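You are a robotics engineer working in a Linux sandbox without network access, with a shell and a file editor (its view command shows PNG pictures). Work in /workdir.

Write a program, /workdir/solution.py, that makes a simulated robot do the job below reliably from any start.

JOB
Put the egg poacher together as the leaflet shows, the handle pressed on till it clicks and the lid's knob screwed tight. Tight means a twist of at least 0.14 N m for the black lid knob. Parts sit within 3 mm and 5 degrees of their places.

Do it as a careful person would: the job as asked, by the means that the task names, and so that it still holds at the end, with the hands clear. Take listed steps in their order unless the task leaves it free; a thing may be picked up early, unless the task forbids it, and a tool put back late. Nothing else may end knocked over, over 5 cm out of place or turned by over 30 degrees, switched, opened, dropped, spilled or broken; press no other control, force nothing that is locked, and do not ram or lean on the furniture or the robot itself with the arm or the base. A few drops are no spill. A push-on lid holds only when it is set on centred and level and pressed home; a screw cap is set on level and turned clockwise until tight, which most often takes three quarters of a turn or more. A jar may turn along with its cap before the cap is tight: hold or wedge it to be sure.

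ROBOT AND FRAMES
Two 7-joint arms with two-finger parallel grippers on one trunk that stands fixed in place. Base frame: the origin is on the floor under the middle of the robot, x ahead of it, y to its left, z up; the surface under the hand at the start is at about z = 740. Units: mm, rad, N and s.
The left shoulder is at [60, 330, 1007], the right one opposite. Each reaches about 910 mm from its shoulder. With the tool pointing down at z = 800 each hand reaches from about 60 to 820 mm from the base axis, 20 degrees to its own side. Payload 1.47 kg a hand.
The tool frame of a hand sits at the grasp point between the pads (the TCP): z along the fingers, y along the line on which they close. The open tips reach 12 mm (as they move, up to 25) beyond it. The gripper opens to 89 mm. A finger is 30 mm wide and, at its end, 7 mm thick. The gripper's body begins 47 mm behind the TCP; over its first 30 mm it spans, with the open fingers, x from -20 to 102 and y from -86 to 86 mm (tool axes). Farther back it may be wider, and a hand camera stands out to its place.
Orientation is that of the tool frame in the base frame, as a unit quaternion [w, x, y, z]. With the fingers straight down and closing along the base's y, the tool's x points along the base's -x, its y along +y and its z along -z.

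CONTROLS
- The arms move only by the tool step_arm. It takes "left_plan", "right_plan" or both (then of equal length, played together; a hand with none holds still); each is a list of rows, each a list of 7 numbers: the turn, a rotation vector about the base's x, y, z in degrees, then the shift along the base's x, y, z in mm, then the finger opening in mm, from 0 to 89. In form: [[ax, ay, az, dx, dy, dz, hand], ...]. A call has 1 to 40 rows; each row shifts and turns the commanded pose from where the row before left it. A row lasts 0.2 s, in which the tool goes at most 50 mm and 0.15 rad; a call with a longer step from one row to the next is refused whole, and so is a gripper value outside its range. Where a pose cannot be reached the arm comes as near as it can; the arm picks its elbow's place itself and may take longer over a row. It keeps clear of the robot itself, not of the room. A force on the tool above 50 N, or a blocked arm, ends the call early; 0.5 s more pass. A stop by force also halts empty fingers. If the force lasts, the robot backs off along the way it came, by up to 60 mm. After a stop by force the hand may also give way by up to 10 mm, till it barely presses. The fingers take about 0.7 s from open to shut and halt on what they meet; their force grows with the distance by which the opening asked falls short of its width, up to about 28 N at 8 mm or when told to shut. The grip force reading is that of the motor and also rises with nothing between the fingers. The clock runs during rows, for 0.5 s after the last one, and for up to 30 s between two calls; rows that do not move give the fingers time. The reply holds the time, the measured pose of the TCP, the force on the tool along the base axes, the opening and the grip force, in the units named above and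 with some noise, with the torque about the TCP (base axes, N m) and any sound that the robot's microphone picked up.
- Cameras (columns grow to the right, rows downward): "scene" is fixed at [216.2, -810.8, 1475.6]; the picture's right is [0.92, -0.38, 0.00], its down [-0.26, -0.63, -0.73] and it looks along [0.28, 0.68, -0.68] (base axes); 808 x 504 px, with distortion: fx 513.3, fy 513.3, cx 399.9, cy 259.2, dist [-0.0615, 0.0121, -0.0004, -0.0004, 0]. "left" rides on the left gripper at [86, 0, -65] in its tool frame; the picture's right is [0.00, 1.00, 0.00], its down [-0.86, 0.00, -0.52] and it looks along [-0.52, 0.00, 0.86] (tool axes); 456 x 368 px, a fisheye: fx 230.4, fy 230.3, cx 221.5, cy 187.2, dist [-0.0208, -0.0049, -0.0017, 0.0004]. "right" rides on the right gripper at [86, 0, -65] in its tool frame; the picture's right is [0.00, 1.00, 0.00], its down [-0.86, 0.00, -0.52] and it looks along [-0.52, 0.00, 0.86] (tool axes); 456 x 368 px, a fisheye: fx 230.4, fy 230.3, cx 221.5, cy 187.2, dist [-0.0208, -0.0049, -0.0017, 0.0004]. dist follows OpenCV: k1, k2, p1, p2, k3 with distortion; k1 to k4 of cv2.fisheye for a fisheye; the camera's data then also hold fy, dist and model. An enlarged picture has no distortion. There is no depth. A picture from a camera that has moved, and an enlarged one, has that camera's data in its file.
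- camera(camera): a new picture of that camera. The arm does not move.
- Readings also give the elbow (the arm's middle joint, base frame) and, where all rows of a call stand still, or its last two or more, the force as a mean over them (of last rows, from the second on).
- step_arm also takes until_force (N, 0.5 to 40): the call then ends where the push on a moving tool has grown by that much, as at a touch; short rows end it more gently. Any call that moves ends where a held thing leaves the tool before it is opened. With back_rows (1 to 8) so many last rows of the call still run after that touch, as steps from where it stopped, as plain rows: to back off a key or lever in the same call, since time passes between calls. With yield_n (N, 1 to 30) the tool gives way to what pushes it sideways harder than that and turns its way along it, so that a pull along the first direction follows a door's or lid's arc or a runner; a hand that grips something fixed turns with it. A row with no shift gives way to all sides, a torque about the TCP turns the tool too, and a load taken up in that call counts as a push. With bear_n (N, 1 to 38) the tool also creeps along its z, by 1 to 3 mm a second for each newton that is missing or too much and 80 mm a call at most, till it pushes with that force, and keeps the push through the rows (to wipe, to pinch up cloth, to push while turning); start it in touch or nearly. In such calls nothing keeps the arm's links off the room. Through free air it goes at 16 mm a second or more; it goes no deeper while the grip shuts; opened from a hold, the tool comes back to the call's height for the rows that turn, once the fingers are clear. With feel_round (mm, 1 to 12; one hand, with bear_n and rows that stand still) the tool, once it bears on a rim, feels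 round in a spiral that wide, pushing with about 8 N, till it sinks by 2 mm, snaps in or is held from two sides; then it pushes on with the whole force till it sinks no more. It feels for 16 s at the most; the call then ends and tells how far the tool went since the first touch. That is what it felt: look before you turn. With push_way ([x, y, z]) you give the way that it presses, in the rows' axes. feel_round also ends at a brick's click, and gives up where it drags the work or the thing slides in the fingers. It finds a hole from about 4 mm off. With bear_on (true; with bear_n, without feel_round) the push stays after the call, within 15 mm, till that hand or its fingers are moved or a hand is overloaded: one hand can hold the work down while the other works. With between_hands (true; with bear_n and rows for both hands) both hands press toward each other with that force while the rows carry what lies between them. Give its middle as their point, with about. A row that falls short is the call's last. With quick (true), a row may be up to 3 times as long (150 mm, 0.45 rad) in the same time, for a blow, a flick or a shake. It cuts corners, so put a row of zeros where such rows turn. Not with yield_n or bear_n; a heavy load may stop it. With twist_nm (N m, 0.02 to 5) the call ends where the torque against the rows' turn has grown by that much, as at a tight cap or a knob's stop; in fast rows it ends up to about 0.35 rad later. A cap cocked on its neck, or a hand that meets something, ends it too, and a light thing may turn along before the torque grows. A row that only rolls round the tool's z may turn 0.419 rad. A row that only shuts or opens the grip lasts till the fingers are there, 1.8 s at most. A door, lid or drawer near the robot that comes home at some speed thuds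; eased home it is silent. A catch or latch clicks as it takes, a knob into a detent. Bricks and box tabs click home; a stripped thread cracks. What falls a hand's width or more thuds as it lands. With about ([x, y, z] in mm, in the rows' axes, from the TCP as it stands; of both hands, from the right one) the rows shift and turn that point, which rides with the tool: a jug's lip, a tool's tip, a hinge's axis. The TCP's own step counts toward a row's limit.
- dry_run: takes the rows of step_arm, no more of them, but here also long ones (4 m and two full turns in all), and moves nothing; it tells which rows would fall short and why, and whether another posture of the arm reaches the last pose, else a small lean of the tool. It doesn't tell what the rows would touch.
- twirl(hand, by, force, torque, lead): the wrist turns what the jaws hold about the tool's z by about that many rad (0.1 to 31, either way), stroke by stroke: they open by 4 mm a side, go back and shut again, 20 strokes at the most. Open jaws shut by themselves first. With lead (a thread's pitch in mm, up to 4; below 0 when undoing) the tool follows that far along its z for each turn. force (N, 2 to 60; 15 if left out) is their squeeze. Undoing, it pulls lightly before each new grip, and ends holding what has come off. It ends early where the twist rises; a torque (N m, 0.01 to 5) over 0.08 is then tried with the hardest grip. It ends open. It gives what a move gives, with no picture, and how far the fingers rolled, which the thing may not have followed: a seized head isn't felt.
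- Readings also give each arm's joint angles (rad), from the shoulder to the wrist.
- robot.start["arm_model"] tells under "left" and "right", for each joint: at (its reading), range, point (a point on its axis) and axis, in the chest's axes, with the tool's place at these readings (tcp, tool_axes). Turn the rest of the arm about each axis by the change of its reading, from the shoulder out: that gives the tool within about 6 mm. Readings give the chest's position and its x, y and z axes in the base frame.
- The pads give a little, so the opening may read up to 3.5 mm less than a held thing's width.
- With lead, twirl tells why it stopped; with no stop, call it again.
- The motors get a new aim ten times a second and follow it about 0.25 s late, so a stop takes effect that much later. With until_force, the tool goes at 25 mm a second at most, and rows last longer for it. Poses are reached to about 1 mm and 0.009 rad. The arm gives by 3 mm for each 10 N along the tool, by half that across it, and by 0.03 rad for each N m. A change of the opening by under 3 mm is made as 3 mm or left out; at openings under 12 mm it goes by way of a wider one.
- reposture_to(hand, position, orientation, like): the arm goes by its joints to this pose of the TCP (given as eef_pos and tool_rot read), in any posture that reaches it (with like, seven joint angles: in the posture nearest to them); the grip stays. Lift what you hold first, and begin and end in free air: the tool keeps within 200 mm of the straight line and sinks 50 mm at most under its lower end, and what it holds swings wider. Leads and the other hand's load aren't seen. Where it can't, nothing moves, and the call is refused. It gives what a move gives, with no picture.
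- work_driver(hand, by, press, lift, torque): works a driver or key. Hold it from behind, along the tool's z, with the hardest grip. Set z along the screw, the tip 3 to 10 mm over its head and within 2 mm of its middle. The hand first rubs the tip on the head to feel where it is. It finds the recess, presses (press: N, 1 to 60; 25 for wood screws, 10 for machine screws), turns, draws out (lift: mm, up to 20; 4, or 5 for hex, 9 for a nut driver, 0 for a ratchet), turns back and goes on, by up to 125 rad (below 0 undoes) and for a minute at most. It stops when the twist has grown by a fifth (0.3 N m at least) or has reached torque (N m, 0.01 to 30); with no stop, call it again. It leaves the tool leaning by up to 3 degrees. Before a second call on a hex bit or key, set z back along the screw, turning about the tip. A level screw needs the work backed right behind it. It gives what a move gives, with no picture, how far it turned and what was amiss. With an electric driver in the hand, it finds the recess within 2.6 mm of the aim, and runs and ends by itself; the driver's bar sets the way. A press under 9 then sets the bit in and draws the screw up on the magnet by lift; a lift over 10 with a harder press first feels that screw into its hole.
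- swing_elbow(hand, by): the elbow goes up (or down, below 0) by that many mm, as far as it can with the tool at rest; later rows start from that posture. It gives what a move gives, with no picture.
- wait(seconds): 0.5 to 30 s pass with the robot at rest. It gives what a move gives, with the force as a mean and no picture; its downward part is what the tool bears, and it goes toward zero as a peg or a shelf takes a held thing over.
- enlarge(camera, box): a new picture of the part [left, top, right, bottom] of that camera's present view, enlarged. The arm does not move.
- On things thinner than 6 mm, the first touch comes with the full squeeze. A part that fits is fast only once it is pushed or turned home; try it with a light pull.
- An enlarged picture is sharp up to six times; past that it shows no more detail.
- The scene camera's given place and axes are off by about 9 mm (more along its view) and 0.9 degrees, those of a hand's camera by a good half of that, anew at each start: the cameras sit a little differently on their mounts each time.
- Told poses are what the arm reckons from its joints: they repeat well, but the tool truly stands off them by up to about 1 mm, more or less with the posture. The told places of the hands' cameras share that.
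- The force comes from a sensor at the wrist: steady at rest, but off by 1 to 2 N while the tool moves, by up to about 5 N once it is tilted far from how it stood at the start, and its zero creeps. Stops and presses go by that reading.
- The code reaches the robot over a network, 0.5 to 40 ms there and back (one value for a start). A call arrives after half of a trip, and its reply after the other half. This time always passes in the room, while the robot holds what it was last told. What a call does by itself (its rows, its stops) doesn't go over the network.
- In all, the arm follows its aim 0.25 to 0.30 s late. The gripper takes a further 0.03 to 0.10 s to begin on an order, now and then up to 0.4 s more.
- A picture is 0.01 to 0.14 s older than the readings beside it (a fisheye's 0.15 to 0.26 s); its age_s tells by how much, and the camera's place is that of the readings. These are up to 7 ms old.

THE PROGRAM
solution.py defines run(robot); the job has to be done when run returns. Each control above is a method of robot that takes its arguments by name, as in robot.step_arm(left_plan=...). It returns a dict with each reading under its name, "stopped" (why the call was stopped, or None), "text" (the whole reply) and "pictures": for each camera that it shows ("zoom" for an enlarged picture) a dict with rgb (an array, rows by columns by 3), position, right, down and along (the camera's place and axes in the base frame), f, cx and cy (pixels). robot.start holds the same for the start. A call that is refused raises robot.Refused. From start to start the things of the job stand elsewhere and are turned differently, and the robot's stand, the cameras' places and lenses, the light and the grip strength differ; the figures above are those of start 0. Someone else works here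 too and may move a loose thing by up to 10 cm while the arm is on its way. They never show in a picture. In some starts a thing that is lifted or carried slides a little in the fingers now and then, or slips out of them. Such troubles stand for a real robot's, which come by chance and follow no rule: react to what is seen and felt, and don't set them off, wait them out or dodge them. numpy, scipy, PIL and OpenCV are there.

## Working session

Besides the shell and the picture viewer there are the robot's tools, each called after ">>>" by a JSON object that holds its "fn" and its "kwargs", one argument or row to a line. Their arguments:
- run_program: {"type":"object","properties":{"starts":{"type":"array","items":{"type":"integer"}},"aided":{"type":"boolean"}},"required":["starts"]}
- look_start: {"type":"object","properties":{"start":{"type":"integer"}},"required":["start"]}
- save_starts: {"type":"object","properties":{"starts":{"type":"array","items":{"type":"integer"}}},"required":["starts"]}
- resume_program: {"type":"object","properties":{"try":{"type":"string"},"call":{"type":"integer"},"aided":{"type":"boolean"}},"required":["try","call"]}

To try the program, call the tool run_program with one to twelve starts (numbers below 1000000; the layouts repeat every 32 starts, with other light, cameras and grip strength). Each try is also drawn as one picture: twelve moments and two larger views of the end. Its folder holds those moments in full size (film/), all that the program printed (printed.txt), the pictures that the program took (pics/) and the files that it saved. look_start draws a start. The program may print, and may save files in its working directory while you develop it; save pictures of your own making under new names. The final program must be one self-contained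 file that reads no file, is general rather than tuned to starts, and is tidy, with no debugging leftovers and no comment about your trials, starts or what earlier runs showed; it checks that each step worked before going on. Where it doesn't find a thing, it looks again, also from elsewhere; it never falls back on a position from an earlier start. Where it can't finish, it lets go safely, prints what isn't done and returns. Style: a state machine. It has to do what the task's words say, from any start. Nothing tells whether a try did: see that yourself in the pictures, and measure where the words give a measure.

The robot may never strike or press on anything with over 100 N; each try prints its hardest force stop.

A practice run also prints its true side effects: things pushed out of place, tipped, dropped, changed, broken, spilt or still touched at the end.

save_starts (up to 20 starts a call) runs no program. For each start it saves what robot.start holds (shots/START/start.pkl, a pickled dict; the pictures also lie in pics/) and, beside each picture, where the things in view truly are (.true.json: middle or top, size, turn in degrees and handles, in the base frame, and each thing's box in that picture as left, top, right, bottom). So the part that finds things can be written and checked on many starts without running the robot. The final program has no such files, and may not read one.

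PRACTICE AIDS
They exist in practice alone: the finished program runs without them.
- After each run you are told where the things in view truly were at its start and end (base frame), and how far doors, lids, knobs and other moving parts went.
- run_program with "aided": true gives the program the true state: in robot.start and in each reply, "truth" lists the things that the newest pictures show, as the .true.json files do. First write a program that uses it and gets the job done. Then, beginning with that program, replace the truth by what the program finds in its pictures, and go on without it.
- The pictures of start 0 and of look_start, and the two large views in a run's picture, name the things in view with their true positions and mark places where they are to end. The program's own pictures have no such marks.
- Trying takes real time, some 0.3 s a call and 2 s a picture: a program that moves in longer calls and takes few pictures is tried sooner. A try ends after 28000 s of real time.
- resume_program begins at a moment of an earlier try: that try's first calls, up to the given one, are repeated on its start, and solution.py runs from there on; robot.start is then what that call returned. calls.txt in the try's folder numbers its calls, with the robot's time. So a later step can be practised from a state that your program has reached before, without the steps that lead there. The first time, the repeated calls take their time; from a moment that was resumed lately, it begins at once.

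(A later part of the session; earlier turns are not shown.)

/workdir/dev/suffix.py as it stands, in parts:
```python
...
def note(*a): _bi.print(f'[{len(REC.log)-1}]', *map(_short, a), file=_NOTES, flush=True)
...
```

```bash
                poses.append(part.pose @ upright(2 * HANDLE_MIDDLE, yaw=180))
            fits = [fit_standing([view], part.kind, pose, 14, 6) for pose in poses]
            fit = max(fits, key=lambda fit: fit.quality)
        self.accept(part, fit)

    def confirm(self, hand, part):
        """Measures the part again from just above it."""
        solids = part.kind.solids if part.pose[2, 3] < TABLE_Z + 10 else on_steel(part.kind.solids)
        turn = {CUP: 1, HANDLE: 3, RACK: 3}.get(part.kind, 0)
        self.accept(part, fit_outline([hand.look(part.points, 8)], solids, part.pose,
                                      (6, 6, 0, 0, 0, 0), (8, 8, 0.3, 0, 0, turn)))

    def measure_pan(self, hand):
        if self.pan_seen_by is not hand:
            pan = self.scene.pan
            self.accept(pan, fit_standing([self.look_down_on(hand, pan, 15)], PAN, pan.pose, 12, 4))
            self.pan_seen_by = hand

    def measure_load(self, hand):
        """Finds how the part lies in the fingers; it may have slid."""
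        part = hand.load
        part.pose = hand.pose @ hand.held
        view = hand.look(part.points, 8)
        pivot = inverse(hand.held) @ pose_of((0, 0, 15))
        turn = {CUP: 1, RACK: 2, HANDLE: 0.3}.get(part.kind, 0)
        fit = fit_outline([view], part.kind.solids, part.pose, (4, 0, 4, 0, 0, 0),
                          (3, 0.5, 1, 0.5, 2, turn), pivot)
        self.accept(part, fit)
        hand.held = inverse(hand.pose) @ part.pose

    def measure_seated(self, hand, part):
        """Measures a part that has been put on the pan."""
        view = self.look_down_on(hand, part, 8)
        if part.kind is CUP:
            self.accept(part, self.fit_cup(view, part.pose, 4))
        else:
            solids = on_steel(RACK.solids[1:]) if part.kind is RACK else part.kind.solids[:1]
            self.accept(part, fit_standing([view], part.kind, part.pose, 5, 5, solids))
EOF
cat > src/g_plan.py <<'EOF'


# ------------------------------------------------------------------------------- planning

def cheapest(options, extra):
    """The best of (cost, option) pairs, where extra(option) adds a cost that is slow to find."""
    best = np.inf, None
    for cost, option in sorted(options, key=lambda pair: pair[0]):
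        if cost >= best[0]:
            break
        best = min(best, (cost + extra(option), option), key=lambda pair: pair[0])
    return best


@dataclass(eq=False)
class Grip:
    """A way to hold a part."""
    hand: Hand
    kind: Kind
    facing: float
    pitch: float
    along: float = 0    # from the part's origin
    skew: float = 0     # by which the closing fingers turn the part

    def __post_init__(self):
        kind, (c, s) = self.kind, heading(self.pitch)
        past = kind.grip_z - kind.tip_z
        height = max(kind.grip_z, kind.floor_z + past * c + 15 * abs(s))
        self.tool = (tool_pose((self.along, 0, height), self.facing, self.pitch)
                     @ pose_of((0, 0, past - fingertip(kind.width))))
        self.turn = upright(self.along, yaw=self.skew) @ upright(-self.along)
        self.opening = min(89, round(kind.opening + 0.9 * abs(self.skew)))

    def taking(self, pose):
        """The tool's pose for taking a part at this pose."""
        return pose @ self.turn @ self.tool


class Planner:
    """Chooses hands, grips and places that the arms reach with ease and that leave room."""

    def __init__(self, scene, hands):
        self.scene, self.hands = scene, hands

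    def strain(self, hand, tool):
        return (hand.strain(tool) + hand.strain(shifted(tool, z=45))) / 2

    def crowding(self, tool, opening, obstacles):
        points = gripper_points(opening)
        placed = apply(tool, points)
        room = min(self.scene.clearance(placed, obstacles), placed[points[:, 2] < -30, 2].min() - TABLE_Z - 10)
        return max(0, 14 - room) / 2 if room > 2 else np.inf

    def taking_costs(self, part, grips):
        options = []
        for grip in grips:
            tool = grip.taking(part.pose)
            cost = self.strain(grip.hand, tool)
            if cost < np.inf:
                cost += self.crowding(tool, grip.opening, self.scene.obstacles(part))
                turn = abs(grip.hand.twist(tool) - grip.hand.twist(grip.hand.pose))
                options.append((cost + abs(grip.pitch) / 10 + abs(grip.skew) / 4 + turn / 400, grip))
        return [(cost, grip) for cost, grip in options if cost < np.inf]

    def direct(self, part, stand_in=None):
        """The cost, and the grip and seat, for taking a part to the pan in one go."""
        kind, source = part.kind, stand_in or part
        facings = (0, 180) if kind in (CUP, HANDLE) else range(0, 360, 20)
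        grips = [Grip(hand, kind, facing, pitch)
                 for hand, facing, pitch in product(self.hands, facings, kind.pitches)]
        options = [(cost + self.strain(grip.hand, seat @ grip.tool) + abs(grip.pitch) / 8
                    + abs(grip.hand.twist(seat @ grip.tool) - grip.hand.twist(grip.taking(source.pose))) / 400,
                    (grip, seat))
                   for cost, grip in self.taking_costs(source, grips) for seat in self.scene.seats(kind)]
        return cheapest(options, lambda way: self.crowding(
            way[1] @ way[0].tool, way[0].opening, self.scene.others(part)))

    def free_places(self, part):
        """Poses on the bare table for the part, those that suit both arms first."""
        scene = self.scene
        others = scene.others(part) + scene.assembly() + [scene.handle_room()]
        spots = sorted(product(range(310, 700, 30), range(-480, 481, 30)),
                       key=lambda spot: np.hypot(spot[0] - 440, 0.6 * spot[1]))
        centre = upright(-HANDLE_MIDDLE if part.kind is HANDLE else 0)
        for spot in spots:
            trials = [Part(part.kind, upright(*spot, TABLE_Z, yaw) @ centre) for yaw in range(0, 360, 30)]
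            poses = [trial.pose for trial in trials if trial.gap(others) > 30
                     and scene.inside_table(trial.points).min() > 25 and scene.clearance(trial.points) > 25]
            if poses:
                yield poses

    def relay(self, part):
        """The cost, and the grip and place, for moving a part to where it is easy to take."""
        kind = part.kind
        pitches = [pitch for pitch in (0, 10, -10, 20, -20, 30, 40, 50) if kind is not LID or pitch <= 20]
        holds = (product((0, 180), pitches, (0, 45, 90, 135), (0, 15, -15, 30, -30)) if kind is HANDLE
                 else product(range(0, 360, 15), pitches))
        grips = [Grip(hand, kind, *hold) for hold in holds for hand in self.hands]
        takes = sorted(self.taking_costs(part, grips), key=lambda pair: pair[0])[:8]
        return self.best_place(part, takes)

    def best_place(self, part, takes):
        """The cost, and the grip and place, for setting a part down with one of these grips."""
        obstacles = self.scene.others(part) + self.scene.assembly()

        def afterwards(way):
            grip, pose = way
            cost = self.crowding(pose @ grip.tool, grip.opening, obstacles)
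            if cost < np.inf:
                was, part.pose = part.pose, pose
                cost += max(0, self.direct(part)[0] - 3)
                part.pose = was
            return cost

        best = np.inf, None
        for rank, poses in zip(range(40), self.free_places(part)):
            if not takes or best[0] < takes[0][0] + 0.5 + rank / 10:
                break
            options = [(cost + self.strain(grip.hand, pose @ grip.tool)
                        + abs(grip.hand.twist(pose @ grip.tool)) / 400, (grip, pose))
                       for cost, grip in takes for pose in poses]
            options = sorted([option for option in options if option[0] < best[0]], key=lambda pair: pair[0])
            best = min(best, cheapest(options[:4], afterwards), key=lambda pair: pair[0])
        return best

    def escape(self, part):
        """The shortest level shift that takes the part from under what overhangs it."""
        scene = self.scene
        if part.pose[2, 3] < TABLE_Z + 10:
            for distance in range(0, 130, 5):
                trials = [Part(part.kind, shifted(part.pose, *distance * heading(way)))
                          for way in range(0, 360, 20)]
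                best = max(trials, key=lambda trial: min(trial.gap(scene.assembly()),
                                                         trial.gap(scene.others(part)) + 6))
                if best.gap(scene.assembly()) > 4:
                    return best.pose[:3, 3] - part.pose[:3, 3]
        return np.zeros(3)

    def press_poses(self):
        """Two hands with their poses: one holds the pan down, one presses on the handle's head."""
        pan = self.scene.pan.pose

        def options(hand, spots, facings):
            for spot, facing, pitch in product(spots, facings, (0, 12, -12)):
                tool = (tool_pose(apply(pan, spot), yaw_of(pan) + facing, pitch)
                        @ pose_of((15 * np.sign(pitch), 0, -fingertip(0))))
                cost = self.strain(hand, tool) + abs(pitch) / 5 + abs(hand.twist(tool)) / 300 + max(0, spot[0] + 55) / 30 * (spot[0] < 0)
                if cost < np.inf:
                    yield cost + self.crowding(tool, 0, self.scene.loose), hand, tool

        def nearness(pair):
            first, second = (apply(tool, gripper_points(0)[::2]) for _, tool in pair)
            distance = np.linalg.norm(first[:, None] - second, axis=2).min()
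            return max(0, 110 - distance) / 10 if distance > 40 else np.inf

        floor = [(-55, 0, PAN_FLOOR), (-35, 40, PAN_FLOOR), (-35, -40, PAN_FLOOR)]
        head = [(LUG_RADIUS, 0, BRACKET_TOP + HANDLE_TOP)]
        pairs = [(hold[0] + press[0], (hold[1:], press[1:]))
                 for holder, presser in (self.hands, self.hands[::-1])
                 for hold, press in product(options(holder, floor, range(0, 360, 30)),
                                            options(presser, head, range(0, 360, 30)))]
        pair = cheapest(pairs, nearness)[1]
        if pair is None:
            raise Trouble("the hands can't both reach the pan")
        return pair
EOF
cat > src/h_job.py <<'EOF'


# ------------------------------------------------------------------------------- handling

EASY = 7        # a plan that costs more than this is replaced by a relay, if there is one
TIGHT = 0.26    # N m


def search_pattern(step, rings):
    """Offsets on a grid, from the middle outward."""
    grid = [np.array(cell) * step for cell in product(range(-rings, rings + 1), repeat=2)]
    return sorted((cell for cell in grid if np.hypot(*cell) < (rings + 0.3) * step), key=np.linalg.norm)


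class Handling:
    """Takes parts, carries them and puts them down."""

    def __init__(self, scene, motion, eyes, planner):
        self.scene, self.motion, self.eyes, self.planner = scene, motion, eyes, planner

    def take(self, part, grip):
        hand, kind = grip.hand, part.kind
        hover = max(part.top + 14, LOWEST_TRAVEL) - part.pose[2, 3] - kind.tip_z
        hand.grip(grip.opening)
        self.motion.travel(hand, shifted(grip.taking(part.pose), z=hover))
        self.eyes.confirm(hand, part)
        tool = grip.taking(part.pose)
        hand.move(shifted(tool, z=hover))
        if hand.lower(tool):
            raise Trouble(f"the fingers met something beside the {kind.name}")
        hand.grip(0)
        if not kind.width - 6 < hand.opening < kind.width + 4:
            raise Trouble(f"the fingers did not get hold of the {kind.name}")
        hand.load, hand.held = part, inverse(hand.pose) @ part.pose @ grip.turn
        hand.held[1, 3] = inverse(grip.tool)[1, 3]
        escape = self.planner.escape(part)
        if escape.any():
            hand.rise(2)
            if hand.follow(hand.path([shifted(hand.pose, *escape)], 4), until_force=5):
                raise Trouble(f"the {kind.name} is stuck")
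        hand.move(hand.within_reach(shifted(hand.pose, z=max(25, LOWEST_TRAVEL - part.pose[2, 3]))), speed=15)
        self.eyes.measure_load(hand)

    def carry(self, hand, goal, height):
        """Brings the load over its goal."""
        self.motion.travel(hand, hand.within_reach(shifted(goal, z=height) @ inverse(hand.held)))

    def let_go(self, hand):
        part = hand.load
        hand.rise(0.5)
        hand.grip(min(84, part.kind.opening))
        hand.load = None
        hand.rise(max(15, part.top + 15 - self.motion.body(hand, hand.pose)[:, 2].min()))

    def put(self, hand, goal, highest):
        """Lowers the load to its goal by touch, and lets go if it has come to rest there."""
        part = hand.load
        tool = goal @ inverse(hand.held)
        hand.move(shifted(tool, z=hand.pose[2, 3] - tool[2, 3]))
        touched = hand.lower(tool, beyond=8)
        height = (hand.pose @ hand.held)[2, 3] - goal[2, 3]
        note(f"put {part.kind.name}: touched {touched} at {height:.1f}")
        if not touched or height > highest:
            raise Trouble(f"the {part.kind.name} did not come to rest at its place")
        part.pose = goal
        self.let_go(hand)

    def set_down(self, hand, place):
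        self.carry(hand, place, LOWEST_TRAVEL - TABLE_Z)
        self.eyes.measure_load(hand)
        self.put(hand, place, 6)

    def relay(self, part, way):
        grip, place = way
        self.take(part, grip)
        self.set_down(grip.hand, place)

    def fetch(self, part):
        """Takes a part so that it can be seated, after a relay if need be. Gives hand and seat."""
        planner, eyes = self.planner, self.eyes
        if part.pose[2, 3] < TABLE_Z + 10:
            eyes.inspect(eyes.nearest_hand(part), part)
        cost, way = planner.direct(part)
        note(f"{part.kind.name} direct {cost:.1f}", way)
        if cost > EASY:
            relay_cost, relay = planner.relay(part)
            note(f"{part.kind.name} relay {relay_cost:.1f}", relay)
            if relay_cost < cost:
                self.relay(part, relay)
                eyes.inspect(relay[0].hand, part)
                cost, way = planner.direct(part)
                note(f"{part.kind.name} direct {cost:.1f}", way)
        if way is None:
            raise Trouble(f"the {part.kind.name} is out of reach")
        grip, seat = way
        in_pan = inverse(self.scene.pan.pose) @ seat
        eyes.measure_pan(grip.hand)
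        self.take(part, grip)
        return grip.hand, self.scene.pan.pose @ in_pan

    def slip_over(self, hand, goal, peg, step, rings):
        """Feels for the spot at which the load sinks over a peg that stands this high above its goal."""
        for offset in search_pattern(step, rings):
            tool = goal @ upright(*offset) @ inverse(hand.held)
            hand.settle(shifted(tool, z=peg + 3))
            hand.lower(tool, beyond=3, force=3)
            height = (hand.pose @ hand.held)[2, 3] - goal[2, 3]
            note(f"poke {offset} height {height:.1f} at {(inverse(goal) @ hand.pose @ hand.held)[:2, 3].round(2)}")
            if height < peg - 4:
                return
            hand.rise(3)
        raise Trouble(f"the {hand.load.kind.name} does not go on")


# ------------------------------------------------------------------------------------ job

class State(Enum):
    SURVEY = auto()
    CALIBRATE = auto()
    MAKE_ROOM = auto()
    HOOK_HANDLE = auto()
    PRESS_HANDLE = auto()
    SEAT_RACK = auto()
    SEAT_CUP = auto()
    SEAT_LID = auto()
    SET_KNOB = auto()
    SCREW_KNOB = auto()
    RECOVER = auto()
    DONE = auto()
    GIVE_UP = auto()


class Job:
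    """The state machine. Each state does one step, checks it and names the next state."""

    def __init__(self, robot):
        readings = dict(robot.start)
        self.refusal = robot.Refused
        self.hands = [Hand(robot, name, readings) for name in ("left", "right")]
        self.scene = Scene()
        self.motion = Motion(self.scene, self.hands)
        self.planner = Planner(self.scene, self.hands)
        self.eyes = Eyes(self.scene, self.hands, self.motion)
        self.handling = Handling(self.scene, self.motion, self.eyes, self.planner)
        self.clicked = self.tight = False

    def run(self):
        state, troubles = State.SURVEY, 0
        while state not in (State.DONE, State.GIVE_UP):
            try:
                state = getattr(self, state.name.lower())()
            except (Trouble, self.refusal) as trouble:
                print(f"{state.name}: {trouble}")
                troubles += 1
                state = State.RECOVER if troubles < MOST_TROUBLES else State.GIVE_UP
        self.withdraw()

    def next_step(self):
        scene = self.scene
        for due, state in ((not all(hand.camera.calibrated for hand in self.hands), State.CALIBRATE),
                           (scene.missing(HANDLE) and self.in_the_way(), State.MAKE_ROOM),
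                           (scene.missing(HANDLE), State.HOOK_HANDLE),
                           (not self.clicked, State.PRESS_HANDLE),
                           (scene.missing(RACK), State.SEAT_RACK),
                           (scene.missing(CUP), State.SEAT_CUP),
                           (scene.missing(LID), State.SEAT_LID),
                           (scene.missing(KNOB), State.SET_KNOB),
                           (not self.tight, State.SCREW_KNOB)):
            if due:
                return state
        return State.DONE

    def in_the_way(self):
        """The parts that would lie under the handle once it is on."""
        return [part for part in self.scene.loose
                if part.kind is not HANDLE and part.gap([self.scene.handle_room()]) < 10]

    def choose(self, kind):
        parts = self.scene.of(kind)
        if not parts:
            raise Trouble(f"no {kind.name} is found")
        return min(parts, key=lambda part: part.middle[0])

    def survey(self):
        self.eyes.survey()
        return self.next_step()

    def calibrate(self):
        for hand in self.hands[::-1]:
            if not hand.camera.calibrated:
                self.eyes.calibrate(hand)
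        self.eyes.map_table()
        return self.next_step()

    def make_room(self):
        part = self.in_the_way()[0]
        self.eyes.inspect(self.eyes.nearest_hand(part), part)
        way = self.planner.relay(part)[1]
        if way is None:
            raise Trouble(f"the {part.kind.name} can't be moved out of the handle's way")
        self.handling.relay(part, way)
        return self.next_step()

    def hook_handle(self):
        handle = self.choose(HANDLE)
        hand, seat = self.handling.fetch(handle)
        views = []
        for side in (-50, 50):
            self.handling.carry(hand, seat @ upright(y=side), 35)
            views.append(hand.look(apply(self.scene.pan.pose, PAN.solids[1].points), 6))
        pan = self.scene.pan
        self.eyes.accept(pan, fit_outline(views, [PAN.solids[1], LUG], pan.pose, (3, 3, 0, 0, 0, 0),
                                          (5, 5, 0.3, 0, 0, 0.5), upright(LUG_RADIUS, 0, LUG_TOP)))
        self.eyes.measure_load(hand)
        seat = self.scene.seats(HANDLE)[0]
        self.handling.carry(hand, seat, 35)
        self.handling.slip_over(hand, seat, LUG_TOP - BRACKET_TOP, 0.5, 3)
        handle.pose = seat
        self.handling.let_go(hand)
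        self.scene.seat(handle)
        return self.next_step()

    def press_handle(self):
        (holder, hold), (presser, press) = self.planner.press_poses()
        note("press", holder.name, round(holder.twist(hold)), round(tilt_of(hold)), round(presser.twist(press)), round(tilt_of(press)))
        for hand in self.hands:
            hand.grip(0)
        self.motion.travel(holder, shifted(hold, z=PAN_RIM + 25))
        if not holder.lower(hold, beyond=5) or holder.pose[2, 3] > hold[2, 3] + 4:
            raise Trouble("the pan's floor is not where it was expected")
        holder.play([[0] * 6] * 4, bear_n=20, bear_on=True, push_way=[0, 0, -1])
        self.motion.cross(presser, shifted(press, z=25))
        if not presser.lower(press, beyond=4):
            raise Trouble("the handle is not on the lug")
        note("head at", round(presser.pose[2, 3] - press[2, 3], 1))
        presser.play([[0] * 6] * 8, bear_n=34, push_way=[0, 0, -1])
        note("pressed", presser.readings.get("heard"), presser.read("contact_force"), holder.read("contact_force"), (presser.pose[:3, 3] - press[:3, 3]).round(1))
        self.clicked = "snap" in str(presser.readings.get("heard"))
        presser.rise(40)
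        self.motion.park(presser)
        holder.rise(PAN_RIM + 25)
        self.eyes.pan_seen_by = None
        if not self.clicked:
            raise Trouble("the handle did not click")
        return self.next_step()

    def seat_part(self, kind, highest):
        part = self.choose(kind)
        for _ in range(3):
            hand, seat = self.handling.fetch(part)
            self.handling.carry(hand, seat, self.scene.pan.top + 18 - seat[2, 3])
            if kind is CUP:
                self.eyes.measure_load(hand)
            self.handling.put(hand, seat, highest)
            self.eyes.measure_seated(hand, part)
            distance, angle = apart(part.pose, seat)
            note(f"{kind.name} off by {distance:.1f} mm {angle:.1f} deg")
            if distance < 2 and (angle < 3 or not kind.symmetry):
                self.scene.seat(part)
                return self.next_step()
        raise Trouble(f"the {kind.name} does not sit right")

    def seat_rack(self):
        return self.seat_part(RACK, 2.5)

    def seat_cup(self):
        return self.seat_part(CUP, 8)

    def seat_lid(self):
        return self.seat_part(LID, 2.5)

    def set_knob(self):
        knob = self.choose(KNOB)
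        hand, seat = self.handling.fetch(knob)
        lid = next(part for part in self.scene.assembly() if part.kind is LID)
        seat[:2, 3] = lid.pose[:2, 3]
        views = []
        for turn in (-30, 30):
            self.handling.carry(hand, seat @ upright(yaw=turn), 45)
            views.append(hand.look(apply(lid.pose, LID.solids[1].points), 12))
        self.eyes.accept(lid, fit_outline(views, on_steel(LID.solids[1:]), lid.pose, (5, 5, 0, 0, 0, 0), (5, 5, 0.3, 0, 0, 0)))
        self.eyes.measure_load(hand)
        seat[:2, 3] = lid.pose[:2, 3]
        self.handling.carry(hand, seat, 30)
        self.handling.slip_over(hand, seat, STUD_TOP - LID_BOSS, 0.8, 3)
        knob.pose = hand.pose @ hand.held
        self.handling.let_go(hand)
        self.scene.seat(knob)
        self.screwer = hand
        return self.next_step()

    def screw_knob(self):
        hand = self.screwer
        knob = next(part for part in self.scene.assembly() if part.kind is KNOB)
        spot = (knob.pose @ Grip(hand, KNOB, 0, 0).tool)[:3, 3]
        start = hand.join([*spot, 0, 0, 0, 150])
        self.motion.travel(hand, shifted(start, z=35))
        if hand.lower(start):
            raise Trouble("the fingers met something beside the knob")
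        for stroke in range(8):
            hand.grip(0)
            stopped = hand.play([[0, 0, -12, 0, 0, 0]] * 25, bear_n=15 if stroke else 6, twist_nm=TIGHT)
            note("stroke", stopped, round(hand.twist(hand.pose)), hand.read("ft_torque"), hand.read("contact_force"), round(hand.pose[2, 3] - TABLE_Z, 1))
            hand.rise(4 if stroke else 1.5)
            hand.grip(52)
            if stopped:
                self.tight = True
                break
            turned = 150 - hand.twist(hand.pose)
            hand.play([[0, 0, turned / 15, 0, 0, 0]] * 15)
        hand.rise(40)
        if not self.tight:
            raise Trouble("the knob does not get tight")
        return self.next_step()

    def recover(self):
        for hand in self.hands:
            if hand.load and hand.opening > hand.load.kind.width - 8:
                part = hand.load
                hand.rise(20)
                grip = Grip(hand, part.kind, 0, 0)
                grip.tool = inverse(hand.held)
                way = self.planner.best_place(part, [(0, grip)])[1]
                if way is not None:
                    self.handling.set_down(hand, way[1])
            hand.load = None
            hand.grip(max(hand.asked_opening, 60))
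        return State.SURVEY

    def withdraw(self):
        for hand in self.hands:
            self.motion.park(hand)


MOST_TROUBLES = 3


def run(robot):
    Job(robot).run()
EOF
python3 - <<'EOF'
p='/workdir/src/c_hand.py'; s=open(p).read()
s=s.replace('''    def raise_elbow(self):''','''    def settle(self, goal):
        """Moves to a goal that is near, more exactly."""
        for _ in range(4):
            self.follow(self.path([goal], 10), rest=1)
            if apart(self.pose, goal)[0] < 0.3:
                return

    def raise_elbow(self):''')
open(p,'w').write(s)
EOF
cat > dev/suffix.py <<'EOF'


# ======================= development only: recorder =======================
import pickle as _pickle, traceback as _tb, time as _time, sys as _sys, builtins as _bi
np.set_printoptions(precision=2, suppress=True, linewidth=200)
_run = run
_NOTES = open('notes.txt', 'w'); _FITS = []
def _short(a):
    if isinstance(a, tuple) and a and isinstance(a[0], Grip):
        g, p = a; return f'{g.hand.name} f{g.facing} p{g.pitch} a{g.along} s{g.skew} -> {p[:2,3].round()} yaw {yaw_of(p):.0f}'
    return a
def note(*a): _bi.print(f'[{len(REC.log)-1}]', *map(_short, a), file=_NOTES, flush=True)
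def print(*a): _bi.print(f'[{len(REC.log)-1}]', *a); note('!!', *a)
_KEY = {'pan':'poaching pan','lid':'poacher lid','rack':'rack','handle':'handle','cup':'poaching cup','knob':'knob'}
def _truth_error(kind, pose):
    T = next((r['truth'] for _, _, r in REC.log[::-1] if r.get('pictures') and r.get('truth')), None)
    T = [t for t in T or [] if _KEY[kind.name] in t['name'] and not (kind is LID and 'knob' in t['name'])]
    if not T: return ''
    c = apply(pose, [{'pan':23.4,'handle':68.7}.get(kind.name,0),0,{'pan':32,'handle':9,'rack':16,'cup':21.6,'lid':26.7,'knob':14}[kind.name]])
    t = min(T, key=lambda t: np.linalg.norm(t['centre'] - c))
    return f"err {(c - t['centre']).round(1)}" + (f" yaw {wrap(yaw_of(pose) - t['yaw'], kind.symmetry):.1f}" if kind.symmetry else '')
_fit_outline = fit_outline
def fit_outline(views, solids, pose, *a, **k):
    fit = _fit_outline(views, solids, pose, *a, **k); fit.info = (views, solids, pose); return fit
_accept = Eyes.accept
def _acc(self, part, fit):
    views, solids, pose = fit.info; who = _sys._getframe(1).f_code.co_name
    d = inverse(pose) @ fit.pose
    note(f'  fit#{len(_FITS)} {who} {part.kind.name} q {fit.quality:.2f} n {fit.visible} moved {d[:3,3].round(1)} {turn_between(np.eye(4), d).round(1)}', _truth_error(part.kind, fit.pose))
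    _FITS.append(dict(who=who, kind=part.kind.name, calls=[v.call for v in views], mount=views[0].camera.mount.copy(), solids=[vars(s) for s in solids], start=pose, pose=fit.pose, q=fit.quality))
    return _accept(self, part, fit)
Eyes.accept = _acc
_view = Hand.view
def _v(self, picture):
    v = _view(self, picture); v.call = len(REC.log) - 1; return v
Hand.view = _v
_calibrate = calibrate
def calibrate(views, kind, pose):
    r = _calibrate(views, kind, pose); m = views[0].camera.mount
    note('calibrated on', kind.name, round(r[1], 2), m[:3,3].round(2), turn_between(np.eye(4), m).round(2), 'z', round(r[0][2,3], 2), _truth_error(kind, r[0])); return r
_map = Eyes.map_table
def _m(self):
    _map(self); s = self.scene
    note('map', s.corners.round().astype(int).tolist(), 'leaflet', None if s.leaflet is None else (s.leaflet[:2,3].round(), round(yaw_of(s.leaflet))), [(p.kind.name, *p.pose[:2,3].round().astype(int).tolist()) for p in [s.pan] + s.loose])
Eyes.map_table = _m
for _s in State:
    if hasattr(Job, _s.name.lower()):
        def _wrap(f, name):
            def g(self): note('==', name); return f(self)
            return g
        setattr(Job, _s.name.lower(), _wrap(getattr(Job, _s.name.lower()), _s.name))
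class _Rec:
    def __init__(s, robot):
        s._r = robot; s.start = robot.start; s.Refused = robot.Refused; s.log = [('start', {}, s._strip(robot.start))]
    def _strip(s, reply):
        d = dict(reply)
        if d.get('pictures'):
            d['pictures'] = {k: {**v, 'rgb': cv2.imencode('.png', np.ascontiguousarray(v['rgb']))[1]} for k, v in d['pictures'].items()}
        return d
    def __getattr__(s, name):
        def call(**k):
            try: r = getattr(s._r, name)(**k)
            except s._r.Refused as e:
                s.log.append((name, k, {'refused': str(e)})); raise
            s.log.append((name, k, s._strip(r)))
            if r.get('heard'): note('   heard', r['heard'])
            for key in r:
                if 'reach' in key or 'short' in key: note('   ', key, r[key])
            return r
        return call
def run(robot):
    global REC
    REC = _Rec(robot); t0 = _time.process_time()
    try: _run(REC)
    except Exception: _tb.print_exc(limit=-3); _tb.print_exc(file=_NOTES)
    finally:
        print('end; cpu', round(_time.process_time() - t0)); _pickle.dump(REC.log, open('log.pkl', 'wb')); _pickle.dump(_FITS, open('fits.pkl', 'wb')); _NOTES.close()
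EOF
cat > dev/fits.py <<'EOF'
"""fits.py RUN:i,j,k [RUN:..] [-c cols] [-s scale] : overlays of recorded fits -> /tmp/m.png"""
from load import *
import sys
C=load()
def getfits(run):
    log=readlog(run); F=pickle.load(open(f'/workdir/runs/{run}/fits.pkl','rb')); return log,F
def view_of(log,call,mount):
    from scipy.spatial.transform import Rotation
    name,k,r=log[call]; h=k['camera']; rd=next(x[2] for x in log[call::-1] if 'left_eef_pos' in x[2])
    cam=C.Camera(); cam.mount=mount; cam.calibrated=True
    H=C.Hand(None,h,rd); H.camera=cam; p=list(r['pictures'].values())[0]
    v=H.view(p); v.rgb=p['rgb']; v.call=call; v.hand=h; v.truth=r.get('truth'); return v
def unpack(log,f): return [view_of(log,c,f['mount']) for c in f['calls']],[C.Solid(**s) for s in f['solids']]
if __name__=='__main__':
    a=sys.argv[1:]; cols=4; scale=1; raw=False
    if '-c' in a: i=a.index('-c'); cols=int(a[i+1]); del a[i:i+2]
    if '-s' in a: i=a.index('-s'); scale=float(a[i+1]); del a[i:i+2]
    if '-r' in a: a.remove('-r'); raw=True
    ims=[]
    for spec in a:
        run,ids=spec.split(':'); log,F=getfits(run)
        for i in ids.split(','):
            f=F[int(i)]; vs,solids=unpack(log,f)
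            ims+=[draw(C,v,[] if raw else [(solids,f['pose'])],label=f"{run[4:]} #{i} {f['who']} {f['q']:.2f}") for v in vs]
    tile(ims,cols,scale=scale)
EOF
dev/build.sh
```

```text
1725 solution.py
```

>>> {"fn": "run_program", "kwargs": {
  "starts": [1,5],
  "aided": true
}}

```text
start 1: the program ran to its end; ended at 572 s after 303 calls; force stops 0; side effects: none; picture: runs/018_start1/film.png
truly, at the start (base frame, mm): steel poaching pan middle [596.0, -47.0, 772.0], turned -48.0 degrees; cup rack middle [533.0, -331.0, 756.0], turned 7.0 degrees; black poaching cup middle [714.0, 49.0, 761.0], turned -51.0 degrees; black poaching cup middle [738.0, 339.0, 761.0], turned 71.0 degrees; black poaching cup middle [641.0, 493.0, 761.0], turned -64.0 degrees; black poaching cup middle [474.0, 473.0, 761.0], turned 11.0 degrees; glass poacher lid middle [519.0, 232.0, 766.0], turned -104.0 degrees; black lid knob middle [720.0, -258.0, 754.0], turned -152.0 degrees; clip-on pan handle middle [645.0, -497.0, 749.0], turned -170.0 degrees
truly, at the end (base frame, mm): steel poaching pan middle [596.0, -48.0, 772.0], turned -47.0 degrees; cup rack middle [580.0, -30.0, 797.0], turned 43.0 degrees; black poaching cup middle [634.0, -34.0, 781.0], turned -3.0 degrees; black poaching cup middle [581.0, 24.0, 781.0], turned 87.0 degrees; black poaching cup middle [527.0, -30.0, 781.0], turned 178.0 degrees; black poaching cup middle [580.0, -86.0, 781.0], turned -91.0 degrees; glass poacher lid middle [581.0, -31.0, 823.0], turned -120.0 degrees; black lid knob middle [720.0, -258.0, 754.0], turned -152.0 degrees; clip-on pan handle middle [717.0, -175.0, 799.0], turned -47.0 degrees
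[100] SEAT_RACK: the rack is not where it was expected
[194] SEAT_CUP: the cup is not where it was expected
[302] SET_KNOB: the pan is not where it was expected
[303] end; cpu 24

start 5: the program ran to its end; ended at 458 s after 248 calls; force stops 0; side effects: none; picture: runs/018_start5/film.png
truly, at the start (base frame, mm): steel poaching pan middle [605.0, -49.0, 772.0], turned -50.0 degrees; cup rack middle [578.0, -283.0, 756.0], turned -90.0 degrees; black poaching cup middle [733.0, 182.0, 761.0], turned 159.0 degrees; black poaching cup middle [735.0, 308.0, 761.0], turned 96.0 degrees; black poaching cup middle [762.0, 453.0, 761.0], turned 56.0 degrees; black poaching cup middle [324.0, 277.0, 761.0], turned -22.0 degrees; glass poacher lid middle [559.0, 224.0, 766.0], turned -86.0 degrees; black lid knob middle [733.0, -322.0, 754.0], turned -176.0 degrees; clip-on pan handle middle [491.0, -538.0, 749.0], turned -53.0 degrees
truly, at the end (base frame, mm): steel poaching pan middle [594.0, -46.0, 772.0], turned -43.0 degrees; cup rack middle [576.0, -30.0, 797.0], turned -43.0 degrees; black poaching cup middle [523.0, -31.0, 781.0], turned -179.0 degrees; black poaching cup middle [573.0, 24.0, 781.0], turned 85.0 degrees; black poaching cup middle [762.0, 453.0, 761.0], turned 56.0 degrees; black poaching cup middle [578.0, -85.0, 781.0], turned -90.0 degrees; glass poacher lid middle [559.0, 224.0, 766.0], turned -86.0 degrees; black lid knob middle [733.0, -322.0, 754.0], turned -176.0 degrees; clip-on pan handle middle [722.0, -166.0, 799.0], turned -43.0 degrees; leaflet middle [898.0, 1.0, 873.0], turned -88.0 degrees
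[114] SEAT_CUP: the cup is not where it was expected
[190] SEAT_CUP: the cup is not where it was expected
[247] SEAT_CUP: the fingers did not get hold of the cup
Traceback (most recent call last):
  File "solution.py", line 721, in play
    return any(self.call("step_arm", **{f"{self.name}_plan": rows[first:first + 40]}, **options)
  File "solution.py", line 721, in <genexpr>
    return any(self.call("step_arm", **{f"{self.name}_plan": rows[first:first + 40]}, **options)
               ~~~~~~~~~^^^^^^^^^^^^^^^^^^^^^^^^^^^^^^^^^^^^^^^^^^^^^^^^^^^^^^^^^^^^^^^^^^^^^^^^
  File "solution.py", line 715, in call
    raise Trouble(reply["stopped"])
<run_path>.Trouble: stopped in row 3 (left hand): the held thing left the tool; the commanded pose is now the measured one
[248] end; cpu 20
```

```bash
cd /workdir
cut -c1-200 runs/018_start1/notes.txt
```

```text
[0] == SURVEY
[19] map [[1046, -691], [173, -682], [185, 624], [1059, 616]] leaflet (array([805., -45.]), 3) [('pan', 580, -35), ('lid', 522, 225), ('rack', 530, -332), ('handle', 202, 64), ('cup', 642, 485), ('cup
[19] == CALIBRATE
[26]     right hand out of reach, approached as far as the arm can row 1
[30] calibrated on rack 0.72 [ 0.79 -7.96 -5.81] [-0.4  -0.46 -0.49] z 740.0 err [-0.3  0.   0. ] yaw -0.3
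[44] calibrated on lid 0.9 [-1.94  1.67 -2.38] [-0.06 -0.87 -0.52] z 739.97 err [ 0.8 -1.7  0.7]
[44] map [[1040, -697], [186, -692], [194, 633], [1047, 629]] leaflet (array([810., -38.]), 3) [('pan', 582, -30), ('lid', 520, 230), ('rack', 532, -330), ('handle', 577, -502), ('cup', 642, 492), ('c
[44] == HOOK_HANDLE
[48]   fit#0 inspect handle q 0.85 n 248 moved [ 0.5  2.1 -0.3] [0. 0. 2.] err [ 0.2 -0.  -0.3] yaw 0.0
[48] handle direct 0.3 right f180 p0 a0 s0 -> [ 668. -128.] yaw -49
[50]   fit#1 measure_pan pan q 0.96 n 214 moved [-1.2 -2.  -0.5] [0.  0.  0.9] err [-0.2 -0.8 -0.5] yaw -0.1
[54]   fit#2 confirm handle q 0.98 n 235 moved [-0.1 -0.1  0.1] [0. 0. 0.] err [ 0.3  0.1 -0.2] yaw 0.0
[59]   fit#3 measure_load handle q 1.00 n 63 moved [ 0.2 -0.2  0.1] [-0. -0. -0.] err [ 0.2  0.6 -0.2] yaw -0.0
[64]   fit#4 hook_handle pan q 0.45 n 308 moved [-0.2  0.4 -0.1] [ 0.  0. -0.] err [ 0.  -0.5 -0.6] yaw -0.1
[65]   fit#5 measure_load handle q 1.00 n 67 moved [-0.6  0.6 -0.1] [-0.  -0.2  0.2] err [ 0.  -0.3  0.5] yaw 0.0
[71] poke [0. 0.] height 11.9 at [ 0.45 -0.45]
[74] poke [-0.5  0. ] height 1.4 at [-0.45  0.5 ]
[77] == PRESS_HANDLE
[77] press left 75 0 23 0
[85]     right hand out of reach, approached as far as the arm can row 1
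[87] head at 1.8
[88]    heard snap
[88] pressed snap [-12.6  -6.   33.9] [ 0.  -0.1 18.1] [3.7 1.2 0.6]
[91] == SEAT_RACK
[92]     left hand out of reach, approached as far as the arm can row 1
[95]   fit#6 inspect rack q 0.90 n 688 moved [ 0.2 -1.3  0.1] [0.  0.  1.7] err [-0.2 -0.2  0.1] yaw -0.3
[95] rack direct 0.0 right f0 p0 a0 s0 -> [580. -30.] yaw 42
[97]   fit#7 measure_pan pan q 0.75 n 211 moved [ 0.7 -0.3  0.1] [ 0.   0.  -1.1] err [-0.1 -0.4 -0.5] yaw -2.2
[100]   fit#8 confirm rack q 0.01 n 620 moved [ 1.9 -2.5 -0. ] [0.  0.  0.5] err [15.  60.5  0.1] yaw 0.2
[100] !! SEAT_RACK: the rack is not where it was expected
[100] == RECOVER
[102] == SURVEY
[120] map [[188, -685], [188, 620], [1042, 620], [1042, -685]] leaflet (array([812., -42.]), 3) [('pan', 582, -30), ('lid', 520, 230), ('rack', 520, -395), ('cup', 478, 472), ('cup', 642, 492), ('cup'
[120] == SEAT_RACK
[122]   fit#9 inspect rack q 0.97 n 688 moved [ 0.1  0.8 -0.1] [0.  0.  1.7] err [ 0.  -0.2 -0.1] yaw -0.3
[122] rack direct 0.0 right f260 p0 a0 s0 -> [582. -30.] yaw 43
[124]   fit#10 measure_pan pan q 0.78 n 216 moved [-0.5 -1.9 -0.6] [0.  0.  0.3] err [ 0.8  0.  -0.6] yaw 0.3
[127]   fit#11 confirm rack q 0.92 n 620 moved [-0.3 -0.4 -0.1] [ 0.  0. -0.] err [-0.3 -0.6 -0.2] yaw -0.3
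[132]   fit#12 measure_load rack q 0.95 n 422 moved [-0.1 -0.2  0.5] [0.2 0.  0.1] err [-0.2 -0.2  0.5] yaw -0.3
[135] put rack: touched True at 0.8
[140]   fit#13 measure_seated rack q 0.90 n 549 moved [ 0.1 -0.   0.1] [ 0.   0.  -0.2] err [ 0.8 -0.9 -0.5] yaw 0.1
[140] rack off by 0.2 mm 0.2 deg
[140] == SEAT_CUP
[142]     left hand out of reach, approached as far as the arm can row 1
[144]   fit#14 inspect cup q 0.83 n 132 moved [-0.5  0.  -0.4] [0.  0.  0.2] err [ 0.3 -1.3  0.1] yaw 0.0
[144] cup direct 0.2 left f0 p0 a0 s0 -> [579. -85.] yaw -92
[147]   fit#15 measure_pan pan q 0.80 n 216 moved [ 1.  -1.1 -0.7] [0. 0. 0.] err [ 0.6 -1.4 -1.3] yaw 0.3
[151]   fit#16 confirm cup q 0.75 n 118 moved [ 0.4 -0.1 -0.1] [0. 0. 0.] err [ 0.7 -1.3  0. ] yaw 0.1
[156]   fit#17 measure_load cup q 0.79 n 73 moved [ 0.7 -0.4  0.1] [-0.2  0.3 -0. ] err [ 0.7 -0.4 -1.1] yaw 0.1
[159]   fit#18 measure_load cup q 0.59 n 73 moved [-0.1  0.3  0.3] [-0.   0.4  0. ] err [-1.  -0.8  0. ] yaw -0.6
[161] put cup: touched True at 6.1
[166]   fit#19 measure_seated cup q 1.00 n 134 moved [-0.1  0.  -0.1] [0.  0.  0.4] err [-0.2 -0.7 -0.8] yaw -0.5
[166] cup off by 0.8 mm 0.2 deg
[166] == SEAT_CUP
[169]   fit#20 inspect cup q 0.89 n 144 moved [-0.3 -0.  -0.5] [ 0.   0.  -1.8] err [-0.1 -1.3  0. ] yaw -0.3
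[169] cup direct 0.5 left f180 p0 a0 s0 -> [527. -31.] yaw 178
[172]     left hand out of reach, approached as far as the arm can row 1
[174]   fit#21 confirm cup q 0.89 n 163 moved [ 0.2  0.7 -0.1] [0.  0.  0.5] err [ 0.6 -1.2 -0.1] yaw 0.2
[179]   fit#22 measure_load cup q 0.85 n 116 moved [-0.3  0.  -0.7] [-0.   1.1  0.1] err [ 0.8 -1.3 -1.3] yaw 0.3
[182]   fit#23 measure_load cup q 0.83 n 116 moved [-1.   0.6  0.2] [-0.  -1.1  0.7] err [-0.7 -1.2 -0.9] yaw 1.0
[184] put cup: touched True at 5.5
[189]   fit#24 measure_seated cup q 0.83 n 150 moved [-0.  0. -0.] [ 0.   0.  -0.7] err [-0.1 -1.6 -0.8] yaw -0.2
[189] cup off by 0.9 mm 0.5 deg
[189] == SEAT_CUP
[191]   fit#25 inspect cup q 0.85 n 145 moved [-0.2 -0.1 -0.3] [0.  0.  0.5] err [ 0.3 -1.5  0.2] yaw -0.2
[191] cup direct inf None
[191] cup relay 1.1 left f60 p10 a0 s0 -> [400.   0.] yaw -60
[194]   fit#26 confirm cup q 0.36 n 129 moved [-0.1  0.7 -0.1] [ 0.   0.  -0.1] err [ 0.8 -0.9  0.1] yaw -0.4
[194] !! SEAT_CUP: the cup is not where it was expected
[194] == RECOVER
[195] == SURVEY
[212] map [[1042, -682], [188, -682], [188, 630], [1042, 630]] leaflet (array([808., -35.]), 3) [('pan', 582, -30), ('lid', 520, 230), ('cup', 740, 338), ('cup', 712, 50), ('knob', 722, -258)]
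[212] == SEAT_CUP
[216]   fit#27 inspect cup q 0.92 n 142 moved [-0.1 -0.  -0.5] [ 0.   0.  -1.1] err [ 0.2 -1.1  0. ] yaw 0.2
[216] cup direct inf None
[216] cup relay 1.8 left f75 p10 a0 s0 -> [430.  60.] yaw -60
[219]   fit#28 confirm cup q 0.46 n 141 moved [-0.   0.6 -0. ] [ 0.   0.  -0.2] err [ 0.6 -0.7 -0. ] yaw 0.0
[224]   fit#29 measure_load cup q 0.49 n 84 moved [0.4 0.6 0. ] [ 0.8 -0.2  0. ] err [ 0.  -0.2 -0.3] yaw 0.1
[226]   fit#30 measure_load cup q 0.81 n 83 moved [0.6 0.3 0. ] [ 0.4 -0.2  0.1] err [ 0.6 -0.3  0.1] yaw -0.1
[228] put cup: touched True at -0.2
[233]   fit#31 inspect cup q 1.00 n 146 moved [-0.2 -0.2 -0.6] [0.  0.  0.8] err [ 0.  -1.7 -0.1] yaw -0.6
[233] cup direct 0.5 right f0 p0 a0 s0 -> [637. -32.] yaw -2
[235]     right hand out of reach, approached as far as the arm can row 1
[237]   fit#32 measure_pan pan q 0.76 n 212 moved [-0.8 -2.1 -0.2] [ 0.   0.  -2.1] err [-0.3 -0.6 -0.2] yaw -2.1
[240]   fit#33 confirm cup q 0.84 n 119 moved [-0.9  1.   0.1] [ 0.  0. -0.] err [ 0.4 -0.4 -0.1] yaw -0.6
[245]   fit#34 measure_load cup q 1.00 n 92 moved [0.2 0.1 0.2] [ 0.2  0.4 -0. ] err [ 1.  -0.7 -0.8] yaw -0.7
[247]   fit#35 measure_load cup q 0.76 n 91 moved [ 0.5  0.4 -0.2] [ 0.1 -0.1  0. ] err [ 1.2  0.  -0.7] yaw -0.3
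[249] put cup: touched True at 4.6
[254]   fit#36 measure_seated cup q 0.99 n 133 moved [-0.2 -0.  -0.4] [0.  0.  0.6] err [ 0.6  0.3 -0.2] yaw 0.3
[254] cup off by 1.2 mm 1.4 deg
[254] == SEAT_CUP
[256]     left hand out of reach, approached as far as the arm can row 1
[258]   fit#37 inspect cup q 0.81 n 145 moved [-0.1  0.1 -0.6] [ 0.   0.  -0.6] err [ 0.9 -1.7 -0.1] yaw 1.6
[258] cup direct 0.4 left f0 p0 a0 s0 -> [584.  23.] yaw 86
[260]   fit#38 measure_pan pan q 0.80 n 216 moved [ 0.9 -0.8 -0.8] [0.  0.  2.5] err [ 0.5 -1.1 -1. ] yaw 0.4
[263]   fit#39 confirm cup q 0.83 n 118 moved [ 0.7  0.2 -0.2] [ 0.  0. -0.] err [ 0.9 -1.  -0.3] yaw 1.6
[268]   fit#40 measure_load cup q 0.90 n 73 moved [-0.1 -0.4 -0.1] [-0.1 -0.4 -0. ] err [ 0.4 -1.5 -1.3] yaw 0.6
[270]   fit#41 measure_load cup q 0.57 n 72 moved [-0.6 -0.1 -0.2] [ 0.  -0.1 -0. ] err [ 0.4 -2.  -1.3] yaw 1.3
[272] put cup: touched True at 5.2
[276]     left hand out of reach, approached as far as the arm can row 1
[278]   fit#42 measure_seated cup q 1.00 n 134 moved [-0.1 -0.  -0.2] [ 0.   0.  -1.7] err [ 0.9 -1.8 -0.8] yaw 0.2
[278] cup off by 0.5 mm 1.2 deg
[278] == SEAT_LID
[280]   fit#43 inspect lid q 0.99 n 218 moved [-0.3  0.6  0. ] [0. 0. 0.] err [ 0.7 -1.4  0.7]
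[280] lid direct 0.0 left f100 p0 a0 s0 -> [580. -32.] yaw -17
[283]   fit#44 confirm lid q 0.96 n 191 moved [ 0.  -0.6 -0.2] [0. 0. 0.] err [ 0.8 -1.9  0.5]
[288]   fit#45 measure_load lid q 0.96 n 142 moved [ 0.1  0.4 -0.4] [-0.6 -0.1  0. ] err [ 0.3 -1.1 -0.7]
[291] put lid: touched True at 0.3
[296]   fit#46 measure_seated lid q 0.96 n 140 moved [ 1.6 -0.5  0.4] [0. 0. 0.] err [ 0.8 -2.   0.1]
[296] lid off by 1.7 mm 0.0 deg
[296] == SET_KNOB
[298]     right hand out of reach, approached as far as the arm can row 1
[300]   fit#47 inspect knob q 1.00 n 95 moved [-2.  -0.7 -0.2] [0. 0. 0.] err [ 0.5 -0.2 -0.2]
[300] knob direct 0.1 right f40 p0 a0 s0 -> [580. -32.] yaw 13
[302]   fit#48 measure_pan pan q 0.37 n 211 moved [-0.2 -1.7  0.1] [ 0.   0.  -1.4] err [-1.3 -2.5 -1. ] yaw -1.0
[302] !! SET_KNOB: the pan is not where it was expected
[303] !! end; cpu 24
```

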